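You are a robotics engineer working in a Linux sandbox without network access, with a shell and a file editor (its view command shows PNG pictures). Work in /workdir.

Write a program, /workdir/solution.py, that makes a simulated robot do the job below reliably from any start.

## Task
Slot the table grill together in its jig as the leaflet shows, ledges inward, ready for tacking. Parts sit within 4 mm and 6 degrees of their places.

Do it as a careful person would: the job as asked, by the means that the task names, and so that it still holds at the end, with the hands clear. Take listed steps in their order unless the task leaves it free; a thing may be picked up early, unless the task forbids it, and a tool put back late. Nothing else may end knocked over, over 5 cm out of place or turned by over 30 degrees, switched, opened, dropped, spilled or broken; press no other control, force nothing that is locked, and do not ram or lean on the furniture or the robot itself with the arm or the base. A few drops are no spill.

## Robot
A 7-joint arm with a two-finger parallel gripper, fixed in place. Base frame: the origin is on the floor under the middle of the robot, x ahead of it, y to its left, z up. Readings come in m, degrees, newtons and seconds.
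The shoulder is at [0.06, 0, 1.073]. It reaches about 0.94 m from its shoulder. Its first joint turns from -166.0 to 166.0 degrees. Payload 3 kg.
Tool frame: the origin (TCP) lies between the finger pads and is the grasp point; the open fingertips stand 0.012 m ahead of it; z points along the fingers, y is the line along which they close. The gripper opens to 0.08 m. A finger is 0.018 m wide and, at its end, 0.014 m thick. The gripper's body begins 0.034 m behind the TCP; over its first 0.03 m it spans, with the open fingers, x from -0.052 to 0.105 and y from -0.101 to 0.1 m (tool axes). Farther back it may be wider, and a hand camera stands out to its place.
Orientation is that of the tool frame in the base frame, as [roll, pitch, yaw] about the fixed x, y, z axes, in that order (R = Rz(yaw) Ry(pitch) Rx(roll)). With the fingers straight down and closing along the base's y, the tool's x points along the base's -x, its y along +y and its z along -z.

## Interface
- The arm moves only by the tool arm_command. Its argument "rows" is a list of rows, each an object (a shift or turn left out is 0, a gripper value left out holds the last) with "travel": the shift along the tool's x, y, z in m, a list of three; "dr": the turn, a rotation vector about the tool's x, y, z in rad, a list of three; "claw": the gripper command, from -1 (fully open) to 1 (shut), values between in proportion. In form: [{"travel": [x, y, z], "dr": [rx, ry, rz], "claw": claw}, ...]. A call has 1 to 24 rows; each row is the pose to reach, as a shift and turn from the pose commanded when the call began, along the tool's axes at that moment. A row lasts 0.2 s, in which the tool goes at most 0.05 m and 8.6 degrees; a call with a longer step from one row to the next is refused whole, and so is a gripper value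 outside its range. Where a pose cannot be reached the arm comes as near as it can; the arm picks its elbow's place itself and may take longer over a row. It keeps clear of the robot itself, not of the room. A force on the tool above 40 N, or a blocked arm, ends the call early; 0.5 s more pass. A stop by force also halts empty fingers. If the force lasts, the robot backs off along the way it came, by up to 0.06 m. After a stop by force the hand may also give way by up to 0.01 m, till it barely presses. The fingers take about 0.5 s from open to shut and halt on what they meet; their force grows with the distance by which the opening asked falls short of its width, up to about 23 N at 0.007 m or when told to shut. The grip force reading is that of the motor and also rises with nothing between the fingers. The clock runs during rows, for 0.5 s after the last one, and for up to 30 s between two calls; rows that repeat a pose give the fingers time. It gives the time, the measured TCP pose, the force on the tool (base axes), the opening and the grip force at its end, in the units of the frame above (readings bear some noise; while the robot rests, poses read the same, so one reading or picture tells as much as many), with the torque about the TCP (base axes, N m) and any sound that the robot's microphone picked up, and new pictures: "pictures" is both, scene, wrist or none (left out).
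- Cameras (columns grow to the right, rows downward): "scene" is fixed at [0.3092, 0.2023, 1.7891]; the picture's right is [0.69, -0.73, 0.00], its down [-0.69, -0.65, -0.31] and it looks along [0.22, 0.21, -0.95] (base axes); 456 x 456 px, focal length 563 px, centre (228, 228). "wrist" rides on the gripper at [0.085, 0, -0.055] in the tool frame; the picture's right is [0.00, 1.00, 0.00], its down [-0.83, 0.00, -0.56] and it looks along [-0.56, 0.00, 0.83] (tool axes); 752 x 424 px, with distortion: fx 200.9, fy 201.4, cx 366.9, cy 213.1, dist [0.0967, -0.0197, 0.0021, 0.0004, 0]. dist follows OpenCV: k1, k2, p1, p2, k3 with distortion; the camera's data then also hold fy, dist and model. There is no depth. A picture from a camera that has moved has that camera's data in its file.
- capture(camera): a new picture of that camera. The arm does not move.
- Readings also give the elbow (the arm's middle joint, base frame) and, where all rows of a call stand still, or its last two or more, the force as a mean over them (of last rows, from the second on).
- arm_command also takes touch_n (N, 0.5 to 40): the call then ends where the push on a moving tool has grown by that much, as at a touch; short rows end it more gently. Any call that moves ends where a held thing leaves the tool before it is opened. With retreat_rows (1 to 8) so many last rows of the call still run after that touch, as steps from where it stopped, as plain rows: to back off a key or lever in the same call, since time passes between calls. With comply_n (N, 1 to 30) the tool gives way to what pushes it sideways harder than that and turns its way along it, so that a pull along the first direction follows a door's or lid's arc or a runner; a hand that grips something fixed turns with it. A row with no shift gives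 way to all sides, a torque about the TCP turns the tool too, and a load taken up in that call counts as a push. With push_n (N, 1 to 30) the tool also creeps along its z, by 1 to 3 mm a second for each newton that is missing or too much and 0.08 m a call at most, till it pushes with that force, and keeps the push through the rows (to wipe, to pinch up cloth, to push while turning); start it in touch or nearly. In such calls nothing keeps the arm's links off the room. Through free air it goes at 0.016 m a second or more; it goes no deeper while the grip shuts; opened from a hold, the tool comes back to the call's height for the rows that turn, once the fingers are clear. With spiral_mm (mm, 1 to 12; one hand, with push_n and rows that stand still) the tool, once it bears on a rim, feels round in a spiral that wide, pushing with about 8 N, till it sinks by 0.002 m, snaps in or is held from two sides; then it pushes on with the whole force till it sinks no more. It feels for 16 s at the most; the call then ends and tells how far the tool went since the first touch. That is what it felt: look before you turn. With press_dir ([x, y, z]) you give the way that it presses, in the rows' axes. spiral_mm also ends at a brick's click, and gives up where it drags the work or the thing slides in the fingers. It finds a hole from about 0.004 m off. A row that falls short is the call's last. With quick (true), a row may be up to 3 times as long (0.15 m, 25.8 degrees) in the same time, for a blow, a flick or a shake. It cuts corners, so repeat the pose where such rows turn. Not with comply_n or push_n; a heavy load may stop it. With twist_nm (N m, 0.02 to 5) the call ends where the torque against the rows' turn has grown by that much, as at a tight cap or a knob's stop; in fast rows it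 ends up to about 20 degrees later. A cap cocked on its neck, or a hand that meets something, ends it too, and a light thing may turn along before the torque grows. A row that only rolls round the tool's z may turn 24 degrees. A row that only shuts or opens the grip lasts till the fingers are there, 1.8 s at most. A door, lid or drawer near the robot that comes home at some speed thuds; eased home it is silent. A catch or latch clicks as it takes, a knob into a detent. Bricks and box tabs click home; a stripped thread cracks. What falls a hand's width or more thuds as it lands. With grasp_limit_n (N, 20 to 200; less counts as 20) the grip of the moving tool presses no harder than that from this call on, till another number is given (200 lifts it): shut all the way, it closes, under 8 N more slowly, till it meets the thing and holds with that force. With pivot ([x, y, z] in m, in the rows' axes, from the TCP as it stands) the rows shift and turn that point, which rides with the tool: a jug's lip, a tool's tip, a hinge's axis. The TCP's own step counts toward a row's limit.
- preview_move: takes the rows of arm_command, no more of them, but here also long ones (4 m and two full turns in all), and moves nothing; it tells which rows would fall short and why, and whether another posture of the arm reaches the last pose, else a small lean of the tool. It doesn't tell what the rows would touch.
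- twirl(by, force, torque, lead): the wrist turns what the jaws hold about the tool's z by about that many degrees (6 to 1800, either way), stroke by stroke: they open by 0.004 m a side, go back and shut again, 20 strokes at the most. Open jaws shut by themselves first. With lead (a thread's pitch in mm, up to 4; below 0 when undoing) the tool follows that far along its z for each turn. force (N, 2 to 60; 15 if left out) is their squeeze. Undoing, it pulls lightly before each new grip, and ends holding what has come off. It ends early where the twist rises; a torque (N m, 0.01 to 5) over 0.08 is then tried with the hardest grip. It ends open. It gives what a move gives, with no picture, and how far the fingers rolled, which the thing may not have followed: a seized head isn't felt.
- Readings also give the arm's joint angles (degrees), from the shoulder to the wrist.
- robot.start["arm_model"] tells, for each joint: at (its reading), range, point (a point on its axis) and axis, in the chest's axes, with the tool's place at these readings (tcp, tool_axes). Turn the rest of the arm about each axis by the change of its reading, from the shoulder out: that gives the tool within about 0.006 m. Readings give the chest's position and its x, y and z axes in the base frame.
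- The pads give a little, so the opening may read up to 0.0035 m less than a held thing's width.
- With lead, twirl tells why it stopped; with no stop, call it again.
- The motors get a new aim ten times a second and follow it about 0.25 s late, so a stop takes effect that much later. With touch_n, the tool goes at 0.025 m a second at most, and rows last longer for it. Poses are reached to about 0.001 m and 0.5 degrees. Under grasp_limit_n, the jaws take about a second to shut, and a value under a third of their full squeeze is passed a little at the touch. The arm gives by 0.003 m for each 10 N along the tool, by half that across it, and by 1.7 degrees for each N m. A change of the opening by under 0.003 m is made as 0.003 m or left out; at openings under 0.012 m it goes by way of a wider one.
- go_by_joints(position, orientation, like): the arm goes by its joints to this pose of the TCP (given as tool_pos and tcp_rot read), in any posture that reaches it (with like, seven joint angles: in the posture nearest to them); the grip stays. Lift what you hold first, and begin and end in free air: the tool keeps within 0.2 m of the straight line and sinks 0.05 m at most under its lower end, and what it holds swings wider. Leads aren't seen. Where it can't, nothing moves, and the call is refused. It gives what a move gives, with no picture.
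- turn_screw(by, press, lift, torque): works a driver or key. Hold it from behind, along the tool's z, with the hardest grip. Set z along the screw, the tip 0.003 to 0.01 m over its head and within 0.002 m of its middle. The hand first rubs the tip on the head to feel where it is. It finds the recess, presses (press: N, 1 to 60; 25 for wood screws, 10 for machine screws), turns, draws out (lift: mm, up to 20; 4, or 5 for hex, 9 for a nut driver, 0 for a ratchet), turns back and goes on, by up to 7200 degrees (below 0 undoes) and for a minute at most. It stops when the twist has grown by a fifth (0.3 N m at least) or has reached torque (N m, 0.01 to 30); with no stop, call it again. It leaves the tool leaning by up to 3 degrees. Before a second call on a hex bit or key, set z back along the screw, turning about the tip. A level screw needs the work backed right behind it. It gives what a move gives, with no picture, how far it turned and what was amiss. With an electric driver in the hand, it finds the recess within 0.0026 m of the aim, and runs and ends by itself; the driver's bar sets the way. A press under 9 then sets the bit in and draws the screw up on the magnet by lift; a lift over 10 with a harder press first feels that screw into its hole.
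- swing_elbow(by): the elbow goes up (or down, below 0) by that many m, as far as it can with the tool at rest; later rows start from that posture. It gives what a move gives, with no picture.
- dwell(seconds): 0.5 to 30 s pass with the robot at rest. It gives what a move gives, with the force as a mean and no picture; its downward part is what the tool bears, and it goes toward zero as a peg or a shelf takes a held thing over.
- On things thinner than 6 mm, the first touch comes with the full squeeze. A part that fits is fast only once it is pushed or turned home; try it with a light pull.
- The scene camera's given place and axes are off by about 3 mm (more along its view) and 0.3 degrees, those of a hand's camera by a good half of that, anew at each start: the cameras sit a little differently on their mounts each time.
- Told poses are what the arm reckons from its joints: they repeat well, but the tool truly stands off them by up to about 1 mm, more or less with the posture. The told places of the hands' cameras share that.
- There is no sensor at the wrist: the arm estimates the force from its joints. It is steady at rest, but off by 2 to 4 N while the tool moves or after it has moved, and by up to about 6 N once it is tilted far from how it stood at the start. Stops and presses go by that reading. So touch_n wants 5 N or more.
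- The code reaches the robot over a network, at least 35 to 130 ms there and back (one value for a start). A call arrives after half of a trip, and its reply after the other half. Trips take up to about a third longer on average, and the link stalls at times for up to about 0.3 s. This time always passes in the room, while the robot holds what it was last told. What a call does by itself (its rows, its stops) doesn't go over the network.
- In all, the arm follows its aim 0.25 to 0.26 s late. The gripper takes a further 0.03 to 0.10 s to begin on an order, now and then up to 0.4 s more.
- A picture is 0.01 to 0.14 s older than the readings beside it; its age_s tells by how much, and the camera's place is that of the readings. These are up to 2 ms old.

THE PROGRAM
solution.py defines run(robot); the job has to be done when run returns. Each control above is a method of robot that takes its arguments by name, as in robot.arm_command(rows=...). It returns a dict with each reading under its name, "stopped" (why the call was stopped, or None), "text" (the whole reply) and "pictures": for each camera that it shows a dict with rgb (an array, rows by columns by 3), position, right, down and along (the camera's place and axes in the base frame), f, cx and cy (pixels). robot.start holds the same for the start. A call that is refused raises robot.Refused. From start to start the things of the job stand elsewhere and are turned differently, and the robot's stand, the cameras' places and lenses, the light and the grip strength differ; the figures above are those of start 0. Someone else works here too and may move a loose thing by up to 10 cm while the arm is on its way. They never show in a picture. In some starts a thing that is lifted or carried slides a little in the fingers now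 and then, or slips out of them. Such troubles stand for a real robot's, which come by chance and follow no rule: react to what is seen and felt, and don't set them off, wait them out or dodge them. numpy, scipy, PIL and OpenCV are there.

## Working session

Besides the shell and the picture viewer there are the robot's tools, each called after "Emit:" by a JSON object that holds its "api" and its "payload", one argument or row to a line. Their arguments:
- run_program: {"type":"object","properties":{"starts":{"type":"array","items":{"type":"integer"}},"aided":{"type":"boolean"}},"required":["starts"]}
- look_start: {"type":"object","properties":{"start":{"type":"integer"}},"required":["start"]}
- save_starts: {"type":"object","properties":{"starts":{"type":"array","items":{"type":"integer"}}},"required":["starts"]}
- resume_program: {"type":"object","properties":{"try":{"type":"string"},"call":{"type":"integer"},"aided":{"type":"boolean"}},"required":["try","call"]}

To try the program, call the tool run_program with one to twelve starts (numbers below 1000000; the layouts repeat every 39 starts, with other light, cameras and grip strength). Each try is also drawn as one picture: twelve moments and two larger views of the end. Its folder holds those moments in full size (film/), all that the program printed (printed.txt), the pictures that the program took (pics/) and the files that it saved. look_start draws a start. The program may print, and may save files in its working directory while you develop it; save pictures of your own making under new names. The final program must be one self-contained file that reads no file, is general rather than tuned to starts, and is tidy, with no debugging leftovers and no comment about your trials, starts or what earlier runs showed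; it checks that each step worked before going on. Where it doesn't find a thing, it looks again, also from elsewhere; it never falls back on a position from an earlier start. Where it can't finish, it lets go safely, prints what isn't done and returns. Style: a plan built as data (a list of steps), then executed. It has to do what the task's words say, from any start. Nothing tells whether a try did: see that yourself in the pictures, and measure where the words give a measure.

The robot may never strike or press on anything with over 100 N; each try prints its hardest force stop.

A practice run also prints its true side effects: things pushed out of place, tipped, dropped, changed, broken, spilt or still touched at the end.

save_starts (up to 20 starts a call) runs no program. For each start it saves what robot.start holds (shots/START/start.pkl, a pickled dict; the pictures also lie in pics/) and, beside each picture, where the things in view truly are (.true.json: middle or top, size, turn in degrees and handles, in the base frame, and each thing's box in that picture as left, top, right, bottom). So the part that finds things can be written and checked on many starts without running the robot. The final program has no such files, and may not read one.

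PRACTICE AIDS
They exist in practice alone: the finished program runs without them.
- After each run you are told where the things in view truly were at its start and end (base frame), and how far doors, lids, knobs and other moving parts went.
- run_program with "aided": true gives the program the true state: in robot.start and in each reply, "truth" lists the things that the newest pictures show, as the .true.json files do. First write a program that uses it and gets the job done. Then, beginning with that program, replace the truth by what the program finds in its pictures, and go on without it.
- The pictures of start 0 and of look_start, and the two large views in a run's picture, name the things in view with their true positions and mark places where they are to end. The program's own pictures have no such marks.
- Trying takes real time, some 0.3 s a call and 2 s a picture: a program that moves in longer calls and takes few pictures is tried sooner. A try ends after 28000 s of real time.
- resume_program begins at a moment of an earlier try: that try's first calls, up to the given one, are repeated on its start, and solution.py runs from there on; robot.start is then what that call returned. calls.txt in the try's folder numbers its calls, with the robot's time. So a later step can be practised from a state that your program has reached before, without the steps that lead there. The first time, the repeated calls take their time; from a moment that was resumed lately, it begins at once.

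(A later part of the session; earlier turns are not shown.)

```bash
            yield pose((0, 0, 113))
        if shape in (END, SIDE):
            yield self.origin.pose
            return
        spots = itertools.product(np.arange(-200, 120, 25), np.arange(-330, 300, 25), (0, 90))
        for x, y, yaw in sorted(spots, key=lambda spot: np.hypot(spot[0] + 160, spot[1])):
            yield pose((x, y, 5 if shape is ROD else 0), yaw)

    def lay_aside(self):
        """Put the held part down where it is out of the way and easy to take up again."""
        shape = self.held.shape
        room, later = self.room(), self.later_room()
        for T in self.resting_places(shape):
            spot, on_bench = Thing(shape, T), T[2, 3] < 6
            if on_bench and (room.for_part(spot) < 20 or depth_in(self.bench, spot.cloud[::9, :2]).min() < 25
                             or self.in_the_way(spot, later)):
                continue
            if shape is ROD and room.for_part(Thing(shape, shifted(T, z=10))) < 4.5:
                continue
            if self.put(spot, 22 if shape in (END, SIDE) else 8):
                self.loose.append(spot)
                return
        raise Trouble(f'there is no place to lay the {KINDS[shape].name} aside')

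    def later_room(self, *without):
        """The room as it will be when the plates stand in the jig."""
        things = [thing for thing in self.things if thing.shape not in (END, SIDE) and thing not in without]
        return Room(things + [place for place in self.places if place.shape in (END, SIDE)], self.clutter)

    def in_the_way(self, part, later):
        on_jig = box_distance(part.cloud, np.array([[(-92, -100, 0), (92, 100, 60)]])) < 0
        return on_jig or self.plan_grasp(part, later)[1] > 4

    def take(self, part, target=None):
        if not self.locate(part):
            self.loose.remove(part)
            raise Trouble(f'the {KINDS[part.shape].name} is not where it was')
        grasp, _ = self.plan_grasp(part, self.room(part), target)
        if grasp is None:
            raise Trouble(f'there is no room to grasp the {KINDS[part.shape].name}')
        self.pick(part, grasp)

    # -------- the steps

    def clear_jig(self):
        """Lay aside what lies on the jig or could hardly be grasped once the grill stands there."""
        for part in sorted(self.loose, key=lambda part: -part.at[2]):
            if part.shape in (END, SIDE) or not self.in_the_way(part, self.later_room(part)):
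                continue
            on_jig = box_distance(part.cloud, np.array([[(-92, -100, 0), (92, 100, 60)]])) < 0
            if on_jig or self.plan_grasp(part, self.room(part))[1] < self.plan_grasp(part, self.later_room(part))[1] - 1:
                self.take(part)
                self.lay_aside()

    def fit(self, place):
        """Take a part, set it in its place and see that it sits there."""
        shape, kind = place.shape, KINDS[place.shape]
        for _ in range(3):
            if not self.parts(shape):
                self.survey()
            if not self.parts(shape):
                raise Trouble(f'no {kind.name} was found')
            self.take(min(self.parts(shape), key=lambda part: self.plan_grasp(part, self.room(part), place)[1]
                          + norm(part.at[:2]) / 500), place)
            if self.put(place, kind.entry, shape is SIDE):
                self.fitted[place] = place
                if not self.check(place):
                    raise Trouble(f'the {kind.name} is not seen in its place')
                return
            self.lay_aside()
        raise Trouble(f'the {kind.name} could not be held so that it goes in')

    def check(self, place):
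        inward = -np.sign(place.at[:2] @ place.pose[:2, 1] + 1e-6)
        return self.inspect(place, self.look_at(place, [45 * inward], height=170))

    def recover(self):
        """Get the hand empty and clear after a trouble."""
        arm = self.arm
        if arm.holding:
            self.lay_aside()
        self.held = None
        arm.move(shifted(arm.commanded, z=30), step=10)


PLACES = [
    ('the right end plate', Thing(END, pose((0, -80, 8)))),
    ('the left end plate', Thing(END, pose((0, 80, 8), 180))),
    ('the far side plate', Thing(SIDE, pose((60, 0, 48), 90))),
    ('the near side plate', Thing(SIDE, pose((-60, 0, 48), 90))),
    ('the charcoal plate', Thing(CHARCOAL, pose((0, 0, 53), 90))),
    *((f'rod {i + 1}', Thing(ROD, pose((0, y, 109)))) for i, y in enumerate(span(56, 28))),
    ('the right handle', Thing(HANDLE, pose((0, -80, 89), -90))),
    ('the left handle', Thing(HANDLE, pose((0, 80, 89), 90))),
]

PLAN = [
    ('find the jig', Job.measure_jig, ()),
    ('look the bench over', Job.survey, ()),
    ('clear the jig', Job.clear_jig, ()),
    *((f'fit {name}', Job.fit, (place,)) for name, place in PLACES),
]


def run(robot):
    job = Job(robot, [place for _, place in PLACES])
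    for index, (name, action, arguments) in enumerate(PLAN):
        for _ in range(4):
            try:
                action(job, *arguments)
                break
            except Trouble as trouble:
                print(f'{name}: {trouble}')
                job.recover()
        else:
            print('Not done:', ', '.join(step[0] for step in PLAN[index:]))
            return
    print('The grill is slotted together.')
E
sed -i 's/arm.trim(T @ pose() if False else shifted(T, z=40))/arm.trim(shifted(T, z=40))/; s/key=lambda T: -abs(abs(T\[1, 3\]) - 240) + 0 \* T\[0, 3\], reverse=True)/key=lambda T: abs(norm(T[:2, 3]) - 250))/; /^WORK_AREA/d; s/self.loose, jig = \[\], self.fixtures\[0\]/self.loose = []/' src/60_job.py
dev/build.sh
cat >> dev/d.py <<'E'
class Fake:
    def __init__(s): s.start=pickle.load(open('/workdir/shots/0/start.pkl','rb'))
def job_of(d):
    j=Job(Fake(),[p for _,p in PLACES]); j.arm.frame=d['frame']; j.arm.mount=d['mount']; j.take_stock(d['views']); return j
def planview(j,views,K=1):
    m=Map(views,*BENCH_AREA); im=np.ascontiguousarray(np.clip(m.layer(8)*[120,95,70],0,255).astype(np.uint8)[::-1,::-1,::-1]); top=m.cells[-1,-1]
    px=lambda P:np.round((top-P[:,:2])/CELL).astype(int)
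    for z,c in ((21,(0,255,0)),(45,(0,255,255)),(61,(0,128,255)),(101,(0,0,255))):
        q=px(j.clutter[j.clutter[:,2]==z]); im[q[:,0],q[:,1]]=c
    for t in j.things: cv2.polylines(im,[cv2.convexHull(px(t.cloud)[:,::-1].astype(np.int32))],True,(255,0,255))
    cv2.polylines(im,[px(j.bench)[:,::-1].astype(np.int32)],True,(255,255,0))
    return im
E
cat > /tmp/a.py <<'E'
import sys; sys.path.insert(0,'dev')
from d import *
ims=[]
for s in (0,7,24,35):
    d=survey(s); t0=time.time(); j=job_of(d); print('==',s,round(time.time()-t0))
    for sh in (END,SIDE): print(report(d,sh,j.parts(sh)))
    t0=time.time()
    for p in j.loose:
        if p.shape in (END,SIDE): continue
        g,c=j.plan_grasp(p,j.room(p)); print(KINDS[p.shape].name[:4],p.at.round(),round(c,1),round(j.plan_grasp(p,j.later_room(p))[1],1),end='; ')
    print(round(time.time()-t0)); ims.append(planview(j,d['views']))
show(ims,2)
E
rm -f v/a.png; python /tmp/a.py
```

```text
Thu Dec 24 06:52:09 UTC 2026
  269 src/10_geometry.py
  197 src/20_views.py
  223 src/30_find.py
  104 src/40_arm.py
   55 src/60_job.py
  848 total
1400 solution.py
== 0 24
(2) 0.00/0.64[0.3 -0.4 0.9 -0.0]  0.00/0.50[0.1 0.3 0.9 -0.0]
(2) 0.00/0.38[0.4 0.4 0.5 0.1]
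rod [ -3. -17.  13.] 0.5 inf; rod [-124. -154.   20.] 0.0 0.0; rod [-126. -194.   20.] 0.0 0.0; rod [117. -12.  12.] 1.3 inf; rod [-135. -332.    6.] 5.9 5.9; hand [-208.  142.    0.] 0.0 0.0; hand [-161.   50.    0.] 0.1 0.1; char [  80. -257.   -1.] 0.0 0.0; 34
== 7 21
(2) 0.00/0.68[0.1 0.3 0.9 0.0]  0.00/0.44[-0.2 0.3 0.9 0.1]
(2) 0.00/0.50[0.1 -0.0 0.6 0.1]  0.00/0.40[-0.4 0.3 0.6 0.1]
rod [11. -6. 13.] 0.5 inf; rod [  53. -100.   13.] 1.9 inf; rod [  17. -358.    6.] 2.9 2.9; rod [-143. -306.    8.] 3.1 3.1; rod [-100. -410.    6.] 2.6 2.6; hand [-145. -118.    0.] 1.4 3.4; hand [-169.   84.    0.] inf inf; char [  55. -227.   -1.] 0.0 0.0; 52
== 24 24
(2) 0.00/0.45[-1.0 1.2 1.0 0.1]
(2) 0.00/0.47[-0.7 0.7 0.9 0.1]  0.00/0.37[-0.8 0.3 0.8 0.2]
rod [ 12. -69.  13.] 0.5 inf; rod [-125. -314.   21.] 3.3 3.3; rod [-126. -274.   21.] 2.7 2.7; rod [-219. -188.   24.] inf inf; rod [-142. -414.    6.] 12.1 12.1; hand [-171.   78.    1.] 0.0 6.7; hand [-148.  -19.    0.] 0.0 0.1; char [  40. -274.   -1.] 0.0 0.0; 46
== 35 23
(2) 0.00/0.49[-0.3 0.5 0.1 0.1]  0.00/0.35[-0.2 0.1 -0.1 0.1]
(2) 0.00/0.34[-0.4 0.0 0.0 0.2]  0.00/0.27[0.6 0.5 0.1 0.0]
rod [ 17. 142.   6.] inf inf; rod [-167. -120.    6.] 0.5 0.5; rod [  35. -353.    6.] 5.4 5.4; rod [-229. -220.    5.] 0.5 0.5; rod [ 31. -29.  14.] 0.5 26.8; hand [-184.  182.    0.] inf 0.0; hand [-171.   56.    0.] 0.1 0.1; char [  28. -223.   -1.] 0.0 0.0; 39
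```

```bash
cd /workdir && ls && wc -l src/*.py && cat dev/build.sh && cat src/10_geometry.py src/20_views.py
```

```text
__pycache__
dev
pics
runs
shots
solution.py
src
start0
v
  269 src/10_geometry.py
  203 src/20_views.py
  278 src/30_find.py
  122 src/40_arm.py
   93 src/50_grasps.py
  435 src/60_job.py
 1400 total
#!/bin/bash
# build.sh [tail.py]: solution.py from src parts (+ optional development tail)
cd /workdir; cat src/*.py > dev/prog.py
cat dev/prog.py $1 > solution.py
python -m py_compile solution.py && wc -l solution.py
"""Slot a table grill together in its jig.

Lengths are in mm, angles in degrees, poses are 4 x 4 matrices. The bench frame has its origin on
the bench under the middle of the jig, x away from the robot, y to the left and z up.
"""
import itertools
from dataclasses import dataclass
from functools import cached_property

import cv2
import numpy as np
from numpy.linalg import inv, norm
from scipy.spatial import cKDTree
from scipy.spatial.transform import Rotation


class Trouble(Exception):
    """A step did not go as planned."""


# ---------------------------------------------------------------- geometry

def placed(at, axes):
    T = np.eye(4)
    T[:3, :3], T[:3, 3] = axes, at
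    return T


def pose(at=(0, 0, 0), yaw=0, pitch=0, roll=0):
    return placed(at, Rotation.from_euler('ZYX', [yaw, pitch, roll], degrees=True).as_matrix())


def nudge(step):
    """The pose for a shift and a rotation vector."""
    return placed(step[:3], Rotation.from_rotvec(np.radians(step[3:])).as_matrix())


def offset(A, B):
    """Shift and rotation vector from A to B, in the axes of A."""
    T = inv(A) @ B
    return np.r_[T[:3, 3], np.degrees(Rotation.from_matrix(T[:3, :3]).as_rotvec())]


def apply(T, points):
    return np.asarray(points, float) @ T[:3, :3].T + T[:3, 3]


def shifted(T, x=0, y=0, z=0):
    return pose((x, y, z)) @ T


def heading(v):
    return np.degrees(np.arctan2(v[1], v[0]))


def unit(v):
    return v / np.maximum(norm(v, axis=-1, keepdims=True), 1e-12)


def span(half, step):
    count = int(round(half / step))
    return np.arange(-count, count + 1) * step


def lattice(x=(0,), y=(0,), z=(0,), rx=(0,), ry=(0,), rz=(0,)):
    return np.array(list(itertools.product(x, y, z, rx, ry, rz)), float)


DOWN = np.diag([-1., 1., -1., 1.])


def hand(at, yaw=0, pitch=0, roll=0):
    """A tool pose with the fingers down, leant about the tool's own axes."""
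    return pose(at, yaw) @ DOWN @ pose(pitch=pitch, roll=roll)


def lifted(flat, plane, level):
    """Points of a plane ('yz', 'xz' or 'xy') at a level along the third axis."""
    return np.insert(np.array(flat, float), ('yz', 'xz', 'xy').index(plane), level, 1)


def triangulate(polygon):
    def area(a, b, c):
        (ax, ay), (bx, by), (cx, cy) = polygon[a], polygon[b], polygon[c]
        return (bx - ax) * (cy - ay) - (by - ay) * (cx - ax)

    left, triangles = list(range(len(polygon))), []
    while len(left) > 2:
        for a, b, c in zip(left[-1:] + left, left, left[1:] + left[:1]):
            if area(a, b, c) > 0 and all(min(area(a, b, m), area(b, c, m), area(c, a, m)) < 0
                                         for m in left if m not in (a, b, c)):
                break
        triangles.append([a, b, c])
        left.remove(b)
    return triangles


class Shape:
    """A solid of prisms and cylinders: edges to match in pictures, faces that hide and collide."""

    def __init__(self, creases=False):
        self.edges, self.faces, self.cylinders, self.creases = [], [], [], creases

    def prism(self, polygon, plane, limits, sharp=True):
        """Each edge is kept as its two ends and the normals of the two faces that meet in it."""
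        polygon = np.array(polygon, float)
        if cv2.contourArea(polygon.astype(np.float32), True) < 0:
            polygon = polygon[::-1]
        low, high = (lifted(polygon, plane, level) for level in sorted(limits))
        walls = lifted(unit(polygon - np.roll(polygon, 1, 0))[:, ::-1] * (1, -1), plane, 0)
        top = unit(high[0] - low[0])
        for i in range(len(polygon)):
            self.faces += [(low[i - 1], low[i], high[i]), (low[i - 1], high[i], high[i - 1])]
            if sharp:
                self.edges += [(low[i - 1], low[i], walls[i], -top), (high[i - 1], high[i], walls[i], top),
                               (low[i - 1], high[i - 1], walls[i - 1], walls[i])]
        for corners in triangulate(polygon):
            self.faces += [low[corners], high[corners]]
        return self

    def box(self, x, y, z, sharp=True):
        return self.prism([(x[0], y[0]), (x[1], y[0]), (x[1], y[1]), (x[0], y[1])], 'xy', z, sharp)

    def ring(self, centre, radius, plane, level, facing=1):
        """A round edge on a face that looks along the plane's axis (facing 1) or against it (-1)."""
        turn = np.linspace(0, 2 * np.pi, 13)
        spokes = np.c_[np.cos(turn), np.sin(turn)]
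        points, walls = lifted(centre + 1.02 * abs(radius) * spokes, plane, level), lifted(spokes, plane, 0)
        top = lifted([(0, 0)], plane, facing)[0]
        self.edges += [(points[i], points[i + 1], (walls[i] + walls[i + 1]) * radius, top) for i in range(12)]
        return self

    def cylinder(self, centre, radius, plane, limits):
        turn = np.arange(12) * np.pi / 6
        self.prism(centre + 0.97 * radius * np.c_[np.cos(turn), np.sin(turn)], plane, limits, False)
        self.cylinders.append((*(lifted([centre], plane, level)[0] for level in limits), radius))
        return self

    @cached_property
    def edge_table(self):
        return np.array(self.edges)

    def lines(self, eye):
        """The outlines as they are seen from the eye, and the creases if they show on this shape."""
        edges = self.edge_table
        facing = (np.sum((eye - edges[:, :1]) * edges[:, 2:], 2) > 0).sum(1)
        lines = list(edges[(facing == 1) | (facing == 2) & self.creases, :2])
        for a, b, radius in self.cylinders:
            axis = unit(b - a)
            away = eye - a - (eye - a) @ axis * axis
            cos = min(radius / norm(away), 1)
            for side in (1, -1):
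                out = radius * (cos * unit(away) + side * np.sqrt(1 - cos ** 2) * np.cross(axis, unit(away)))
                lines.append((a + out, b + out))
        return np.array(lines)

    @cached_property
    def mesh(self):
        return np.array(self.faces)

    @cached_property
    def cloud(self):
        """Points spread over the surface, at most a few mm apart."""
        points = []
        for face in self.mesh:
            count = int(norm(face - np.roll(face, 1, 0), axis=1).max() / 2.5) + 2
            a, b = np.triu_indices(count)
            points.append(np.c_[a, b - a, count - 1 - b] / (count - 1) @ face)
        points = np.vstack(points)
        points = points[np.argsort(-norm(points - points.mean(0), axis=1))]
        return points[np.unique(np.round(points / 2.5), axis=0, return_index=True)[1]]


@dataclass(eq=False)
class Thing:
    shape: Shape
    pose: np.ndarray
    score: float = 0.

    @property
    def at(self):
        return self.pose[:3, 3]

    @property
    def mesh(self):
        return apply(self.pose, self.shape.mesh)

    @property
    def cloud(self):
        return apply(self.pose, self.shape.cloud)


# ---------------------------------------------------------------- the drawings

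def mirrored(half):
    return half + [(-x, z) for x, z in half[::-1]]


def draw_jig():
    shape = Shape().box((-95, 95), (-115, 115), (0, 8))
    for x, y in itertools.product((1, -1), (80, -80)):
        for side in (1, -1):
            jaw = [(14, 8), (1.75, 8), (1.75, 19), (3.75, 22), (14, 22)]
            shape.prism([(y + side * a, z) for a, z in jaw], 'yz', (x * 52.4, x * 78.4))
        stop = [(87.9, 8), (78.4, 8), (78.4, 19), (80.4, 22), (87.9, 22)]
        shape.prism([(x * a, z) for a, z in stop], 'xz', (y - 14, y + 14))
    return shape


def draw_end_plate():
    half = [(30, 28), (46, 0), (75.5, 0), (78, 2.5), (78, 105), (63.8, 105), (61.8, 102), (61.8, 70),
            (58.2, 70), (58.2, 102), (56.2, 105), (17, 105), (15.5, 103.5), (15.5, 95)]
    return Shape(creases=True).prism(mirrored(half), 'xz', (-1.5, 1.5)).box((-35, 35), (1.5, 13.5), (42, 45))


def draw_side_plate():
    half = [(76.2, 0), (78.2, 3), (78.2, 30), (81.8, 30), (81.8, 3), (83.8, 0), (96, 0), (100, 4), (100, 65)]
    notch = [(6.4, 65), (5.4, 63), (5.4, 56)]
    half += [(at + x, z) for at in (56, 28) for x, z in mirrored(notch)] + notch
    return Shape(creases=True).prism(mirrored(half), 'xz', (-1.5, 1.5))


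def draw_charcoal_plate():
    shape = Shape().box((-76.3, 76.3), (-56.3, 56.3), (0, 3))
    for x, y in itertools.product(span(59.1, 19.7), (-39.6, -19.8, 19.8, 39.6)):
        shape.ring((x, y), -4.2, 'xy', 3)
    return shape.prism(mirrored([(28, 3), (23, 28)]), 'xz', (-2, 2))


def draw_rod():
    shape = Shape().cylinder((0, 0), 5, 'yz', (-75, 75))
    return shape.ring((0, 0), 4.6, 'yz', -75, -1).ring((0, 0), 4.6, 'yz', 75)


def draw_handle():
    shape = Shape(creases=True).prism(mirrored([(1.75, 14), (1.75, 2), (3.25, 0), (6, 0), (6, 24)]), 'xz', (-15, 15))
    shape.cylinder((44, 11), 11, 'xz', (-35, 35))
    for side in (1, -1):
        shape.cylinder((side * 10, 12), 2.5, 'yz', (6, 33)).ring((44, 11), 10, 'xz', side * 35, side)
    return shape


def draw_plate_rack():
    """The part of the rack that holds one plate, in that plate's frame."""
    shape = Shape()
    for x, y in itertools.product(((50, 70), (-70, -50)), ((-14, -2), (2, 14))):
        shape.box(x, y, (-6, 21))
    return shape


def draw_rod_rack():
    notches = [(at + y, z) for at in span(80, 40) for y, z in ((-6.5, 20), (-6.5, 15), (6.5, 15), (6.5, 20))]
    rail = [(-91.5, 0), (-91.5, 20)] + notches + [(91.5, 20), (91.5, 0)]
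    return Shape().prism(rail, 'yz', (49, 61)).prism(rail, 'yz', (-61, -49))


def draw_fingers(gap):
    shape = Shape()
    finger = [(-1, 13), (16, 13), (17, -8), (32, -24), (34, -40), (10, -40), (7, -12), (-1, -12)]
    for side in (1, -1):
        shape.prism([(side * (gap / 2 + y), z) for y, z in finger], 'yz', (-11, 11), False)
    return shape


JIG, PLATE_RACK, ROD_RACK = draw_jig(), draw_plate_rack(), draw_rod_rack()
END, SIDE, CHARCOAL = draw_end_plate(), draw_side_plate(), draw_charcoal_plate()
ROD, HANDLE = draw_rod(), draw_handle()


# ---------------------------------------------------------------- pictures

MOUNT = pose((85, 0, -55.3), pitch=-34.21) @ pose(yaw=90)
CLEAR_ROWS = 398


def camera_axes(picture):
    return Rotation.from_matrix(np.array([picture[k] for k in ('right', 'down', 'along')]).T).as_matrix()


def hidden(points, eye, mesh):
    """Which points lie behind a face of the mesh."""
    rays, corners = points - eye, mesh - eye
    walls = np.cross(corners, np.roll(corners, -1, 1))
    volume = np.sum(walls[:, 0] * corners[:, 2], 1)
    a, b, c = (rays @ (walls[:, k] * np.sign(volume)[:, None]).T for k in range(3))
    nearer = (a + b + c) * (1 - 0.6 / norm(rays, axis=1))[:, None] > abs(volume) + 1e-9
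    return ((a >= 0) & (b >= 0) & (c >= 0) & nearer).any(1)


class View:
    """A picture with its camera's pose, and the fingers that stand in it."""

    def __init__(self, picture, camera, tool=None, gap=80):
        self.rgb, self.camera, self.tool, self.gap = picture['rgb'], camera, tool, gap
        self.focal = np.array([picture['f'], picture.get('fy', picture['f'])])
        self.centre = np.array([picture['cx'], picture['cy']])
        self.distortion = np.array(picture.get('dist', np.zeros(5)), float)

    @property
    def eye(self):
        return self.camera[:3, 3]

    @cached_property
    def colour(self):
        return self.rgb.astype(np.float32)

    @cached_property
    def tint(self):
        """Each pixel's colour as a multiple of that of the bench's wood."""
        red, green, blue = self.colour[:CLEAR_ROWS:4, ::4].transpose(2, 0, 1)
        wooden = (red > 1.2 * blue) & (green > 0.7 * red) & (green > 1.08 * blue) & (red > 35)
        return self.colour / np.median(np.c_[red[wooden], green[wooden], blue[wooden]] if wooden.any() else 90, 0)

    @cached_property
    def bare(self):
        """The pixels that show the bench's wood."""
        red, green, blue = cv2.GaussianBlur(self.tint, None, 0.7).transpose(2, 0, 1) + 0.05
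        return ((blue < 1.2 * red) & (green > 0.92 * red)).astype(np.uint8)

    @cached_property
    def fingers(self):
        return draw_fingers(self.gap)

    def project(self, points):
        """Pixels of points, and whether they are in the picture."""
        local = apply(inv(self.camera), points)
        depth = np.maximum(local[..., 2], 0.1)
        x, y = local[..., 0] / depth, local[..., 1] / depth
        k1, k2, p1, p2 = self.distortion[:4]
        r2 = np.minimum(x * x + y * y, 4)
        gain = 1 + k1 * r2 + k2 * r2 * r2
        bent = np.stack([x * gain + 2 * p1 * x * y + p2 * (r2 + 2 * x * x),
                         y * gain + 2 * p2 * x * y + p1 * (r2 + 2 * y * y)], -1)
        pixels = np.clip(bent * self.focal + self.centre, -4000, 4000)
        inside = (depth > 10) & (r2 < 3) & (pixels > 5).all(-1)
        return pixels, inside & (pixels < (self.rgb.shape[1] - 6, CLEAR_ROWS)).all(-1)

    def ground(self, pixels, height):
        """Where the rays of pixels meet a level plane."""
        matrix = np.array([[self.focal[0], 0, self.centre[0]], [0, self.focal[1], self.centre[1]], [0, 0, 1]])
        flat = cv2.undistortPoints(np.array(pixels, float)[:, None], matrix, self.distortion)[:, 0]
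        rays = np.c_[flat, np.ones(len(flat))] @ self.camera[:3, :3].T
        return self.eye + rays * ((height - self.eye[2]) / np.minimum(rays[:, 2:], -1e-3))

    def covered(self, things):
        """The pixels that the fingers or these things fill."""
        mask = np.zeros(self.rgb.shape[:2], np.uint8)
        for thing in (Thing(self.fingers, self.tool), *things):
            corners, inside = self.project(thing.mesh)
            for face in np.round(corners[inside.any(1)]).astype(np.int32):
                cv2.fillConvexPoly(mask, face, 1)
        return cv2.dilate(mask, np.ones((5, 5)))

    def outline(self, thing, others=(), spacing=4):
        """Points and directions along the edges of a thing that this view shows."""
        lines = apply(thing.pose, thing.shape.lines(apply(inv(thing.pose), self.eye)))
        length = norm(np.diff(self.project(lines)[0], axis=1)[:, 0], axis=1)
        counts = np.where(length > 1.2, np.clip(np.round(length / spacing), 1, 80), 0).astype(int)
        lines = np.repeat(lines, counts, 0)
        along = np.concatenate([(np.arange(n) + 0.5) / max(n, 1) for n in counts])[:, None]
        points = lines[:, 0] + along * (lines[:, 1] - lines[:, 0])
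        seen = self.project(points)[1]
        for blocker in (thing, Thing(self.fingers, self.tool), *others):
            seen[seen] = ~hidden(points[seen], self.eye, blocker.mesh)
        return points[seen], unit(lines[seen, 1] - lines[seen, 0])

    def match(self, points, directions, reach):
        """For edge points: the way to the picture's edge, its weight, and the pixels per mm moved."""
        pixels = self.project(points)[0]
        along = unit(self.project(points + 0.1 * directions)[0] - pixels)
        across = along[:, ::-1] * (-1, 1)
        slope = np.sum((self.project(points[:, None] + 0.01 * np.eye(3))[0] - pixels[:, None])
                       * across[:, None], -1) / 0.01
        steps = span(np.ceil(reach) + 2, 0.5)
        line = pixels[:, None] + steps[:, None] * across[:, None]
        profile = sum(cv2.remap(self.colour, (line + k * along[:, None]).astype(np.float32), None, cv2.INTER_CUBIC)
                      for k in (-1, 0, 1)) / 3
        change = norm(profile[:, 2:] - profile[:, :-2], axis=2) * 4.6 / np.sqrt(profile.mean((1, 2)) + 10)[:, None]
        before, here, after = change[:, :-2], change[:, 1:-1], change[:, 2:]
        strength = np.where((here >= before) & (here > after) & (here > 4), here, 0)
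        way = steps[2:-2] + 0.25 * (before - after) / np.minimum(before - 2 * here + after, -1e-6) * (strength > 0)
        best = np.argmax(np.minimum(strength, 40) * np.exp(-0.5 * (way / (0.6 * reach)) ** 2), 1)[:, None]
        way, strength = np.take_along_axis(way, best, 1)[:, 0], np.take_along_axis(strength, best, 1)[:, 0]
        weight = np.minimum(strength / 12, 1) * (abs(way) < reach) / (1 + (way / (0.4 * reach)) ** 2)
        return way, weight, slope

    @cached_property
    def edges(self):
        """For eight directions, how clearly an edge runs that way near each pixel."""
        smooth = cv2.GaussianBlur(16 * np.sqrt(self.colour + 8), None, 0.7)
        dx, dy = cv2.Sobel(smooth, -1, 1, 0) / 4, cv2.Sobel(smooth, -1, 0, 1) / 4
        maps = []
        for turn in np.arange(8) * np.pi / 8:
            across = norm(dy * np.cos(turn) - dx * np.sin(turn), axis=2)
            along = norm(dx * np.cos(turn) + dy * np.sin(turn), axis=2)
            clear = np.clip((across - 1.5 * along - 3) / 25, 0, 1).astype(np.float32)
            maps.append(cv2.GaussianBlur(clear, None, 1.1).astype(np.float16))
        return np.array(maps)


def screw(points, slope, T):
    """Pixels per mm and per degree that the frame T moves, carrying the points."""
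    return np.c_[slope @ T[:3, :3], np.radians(np.cross(points - T[:3, 3], slope) @ T[:3, :3])]


def refine(views, thing, spread, others=(), reaches=(4, 3, 2, 1.5)):
    """Fit a thing's edges to the views; spread says how far each of its six freedoms may be off."""
    stiffness = 1 / np.square(spread, dtype=float)
    T, weights = thing.pose, []
    for reach in reaches:
        normal, pull, weights = np.diag(stiffness), -stiffness * offset(thing.pose, T), [np.zeros(10)]
        for view in views:
            points, directions = view.outline(Thing(thing.shape, T), others)
            if len(points):
                way, weight, slope = view.match(points, directions, reach)
                rows = screw(points, slope, T)
                normal, pull = normal + rows.T @ (rows * weight[:, None]), pull + rows.T @ (weight * way)
                weights.append(weight)
        T = T @ nudge(np.linalg.solve(normal, pull))
    return Thing(thing.shape, T, np.concatenate(weights).mean())


def search(views, thing, steps, others=(), keep=2, pivot=(0, 0, 0)):
    """The few distinct steps about a pivot in the thing that lay its edges best on those of the views."""
    turns = Rotation.from_rotvec(np.radians(steps[:, 3:])).as_matrix().transpose(0, 2, 1)
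    frame, total = thing.pose @ pose(pivot), np.zeros(len(steps))
    for view in views:
        points, directions = view.outline(thing, others)
        some = np.random.default_rng(0).permutation(len(points))[:160]
        local = apply(inv(frame), np.stack([points[some], points[some] + 0.1 * directions[some]]))
        for part in np.array_split(np.arange(len(steps)), len(steps) // 1000 + 1):
            pixels, inside = view.project(apply(frame, local[:, None] @ turns[part] + steps[part, None, :3]))
            run = pixels[1] - pixels[0]
            way = np.round(np.arctan2(run[..., 1], run[..., 0]) * 8 / np.pi).astype(int) % 8
            at = np.round(pixels[0]).astype(int) * inside[0, ..., None]
            total[part] += np.sum(view.edges[way, at[..., 1], at[..., 0]] * inside[0], 1, dtype=float)
    grain = np.array([np.diff(np.unique(axis)).max(initial=0) for axis in steps.T])
    best = []
    for _ in range(keep):
        step = steps[np.argmax(total)]
        best.append(Thing(thing.shape, frame @ nudge(step) @ inv(pose(pivot))))
        total[(abs(steps - step) <= 1.5 * grain).all(1)] = -1
    return best


def best_fit(views, guesses, spread, others=(), **options):
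    return max((refine(views, guess, spread, others, **options) for guess in guesses), key=lambda t: t.score)


def calibrate(views, jig):
    """The jig's pose and the hand camera's pose on the tool that agree with all views."""
    stiffness = 1 / np.square(np.r_[50, 50, 20, 0.02, 0.02, 10, 3, 3, 3, 0.3, 0.3, 0.3, [0.35] * 3 * len(views)])
    state = np.zeros(len(stiffness))
    for reach in (7, 6, 5, 4, 3, 2, 1.5, 1.5):
        normal, pull, scores = np.diag(stiffness), -stiffness * state, []
        T = jig @ nudge(state[:6])
        for i, view in enumerate(views):
            own = slice(12 + 3 * i, 15 + 3 * i)
            view.camera = shifted(view.tool, *state[own]) @ MOUNT @ nudge(state[6:12])
            points, directions = view.outline(Thing(JIG, T))
            if not len(points):
                raise Trouble('the jig is not in view')
            way, weight, slope = view.match(points, directions, reach)
            rows = np.zeros((len(way), len(state)))
            rows[:, :6], rows[:, 6:12] = screw(points, slope, T), -screw(points, slope, view.camera)
            rows[:, own] = -slope
            normal, pull = normal + rows.T @ (rows * weight[:, None]), pull + rows.T @ (weight * way)
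            scores.append(weight.mean())
        state += np.linalg.solve(normal, pull)
    return Thing(JIG, jig @ nudge(state[:6]), np.median(scores)), MOUNT @ nudge(state[6:12])
```

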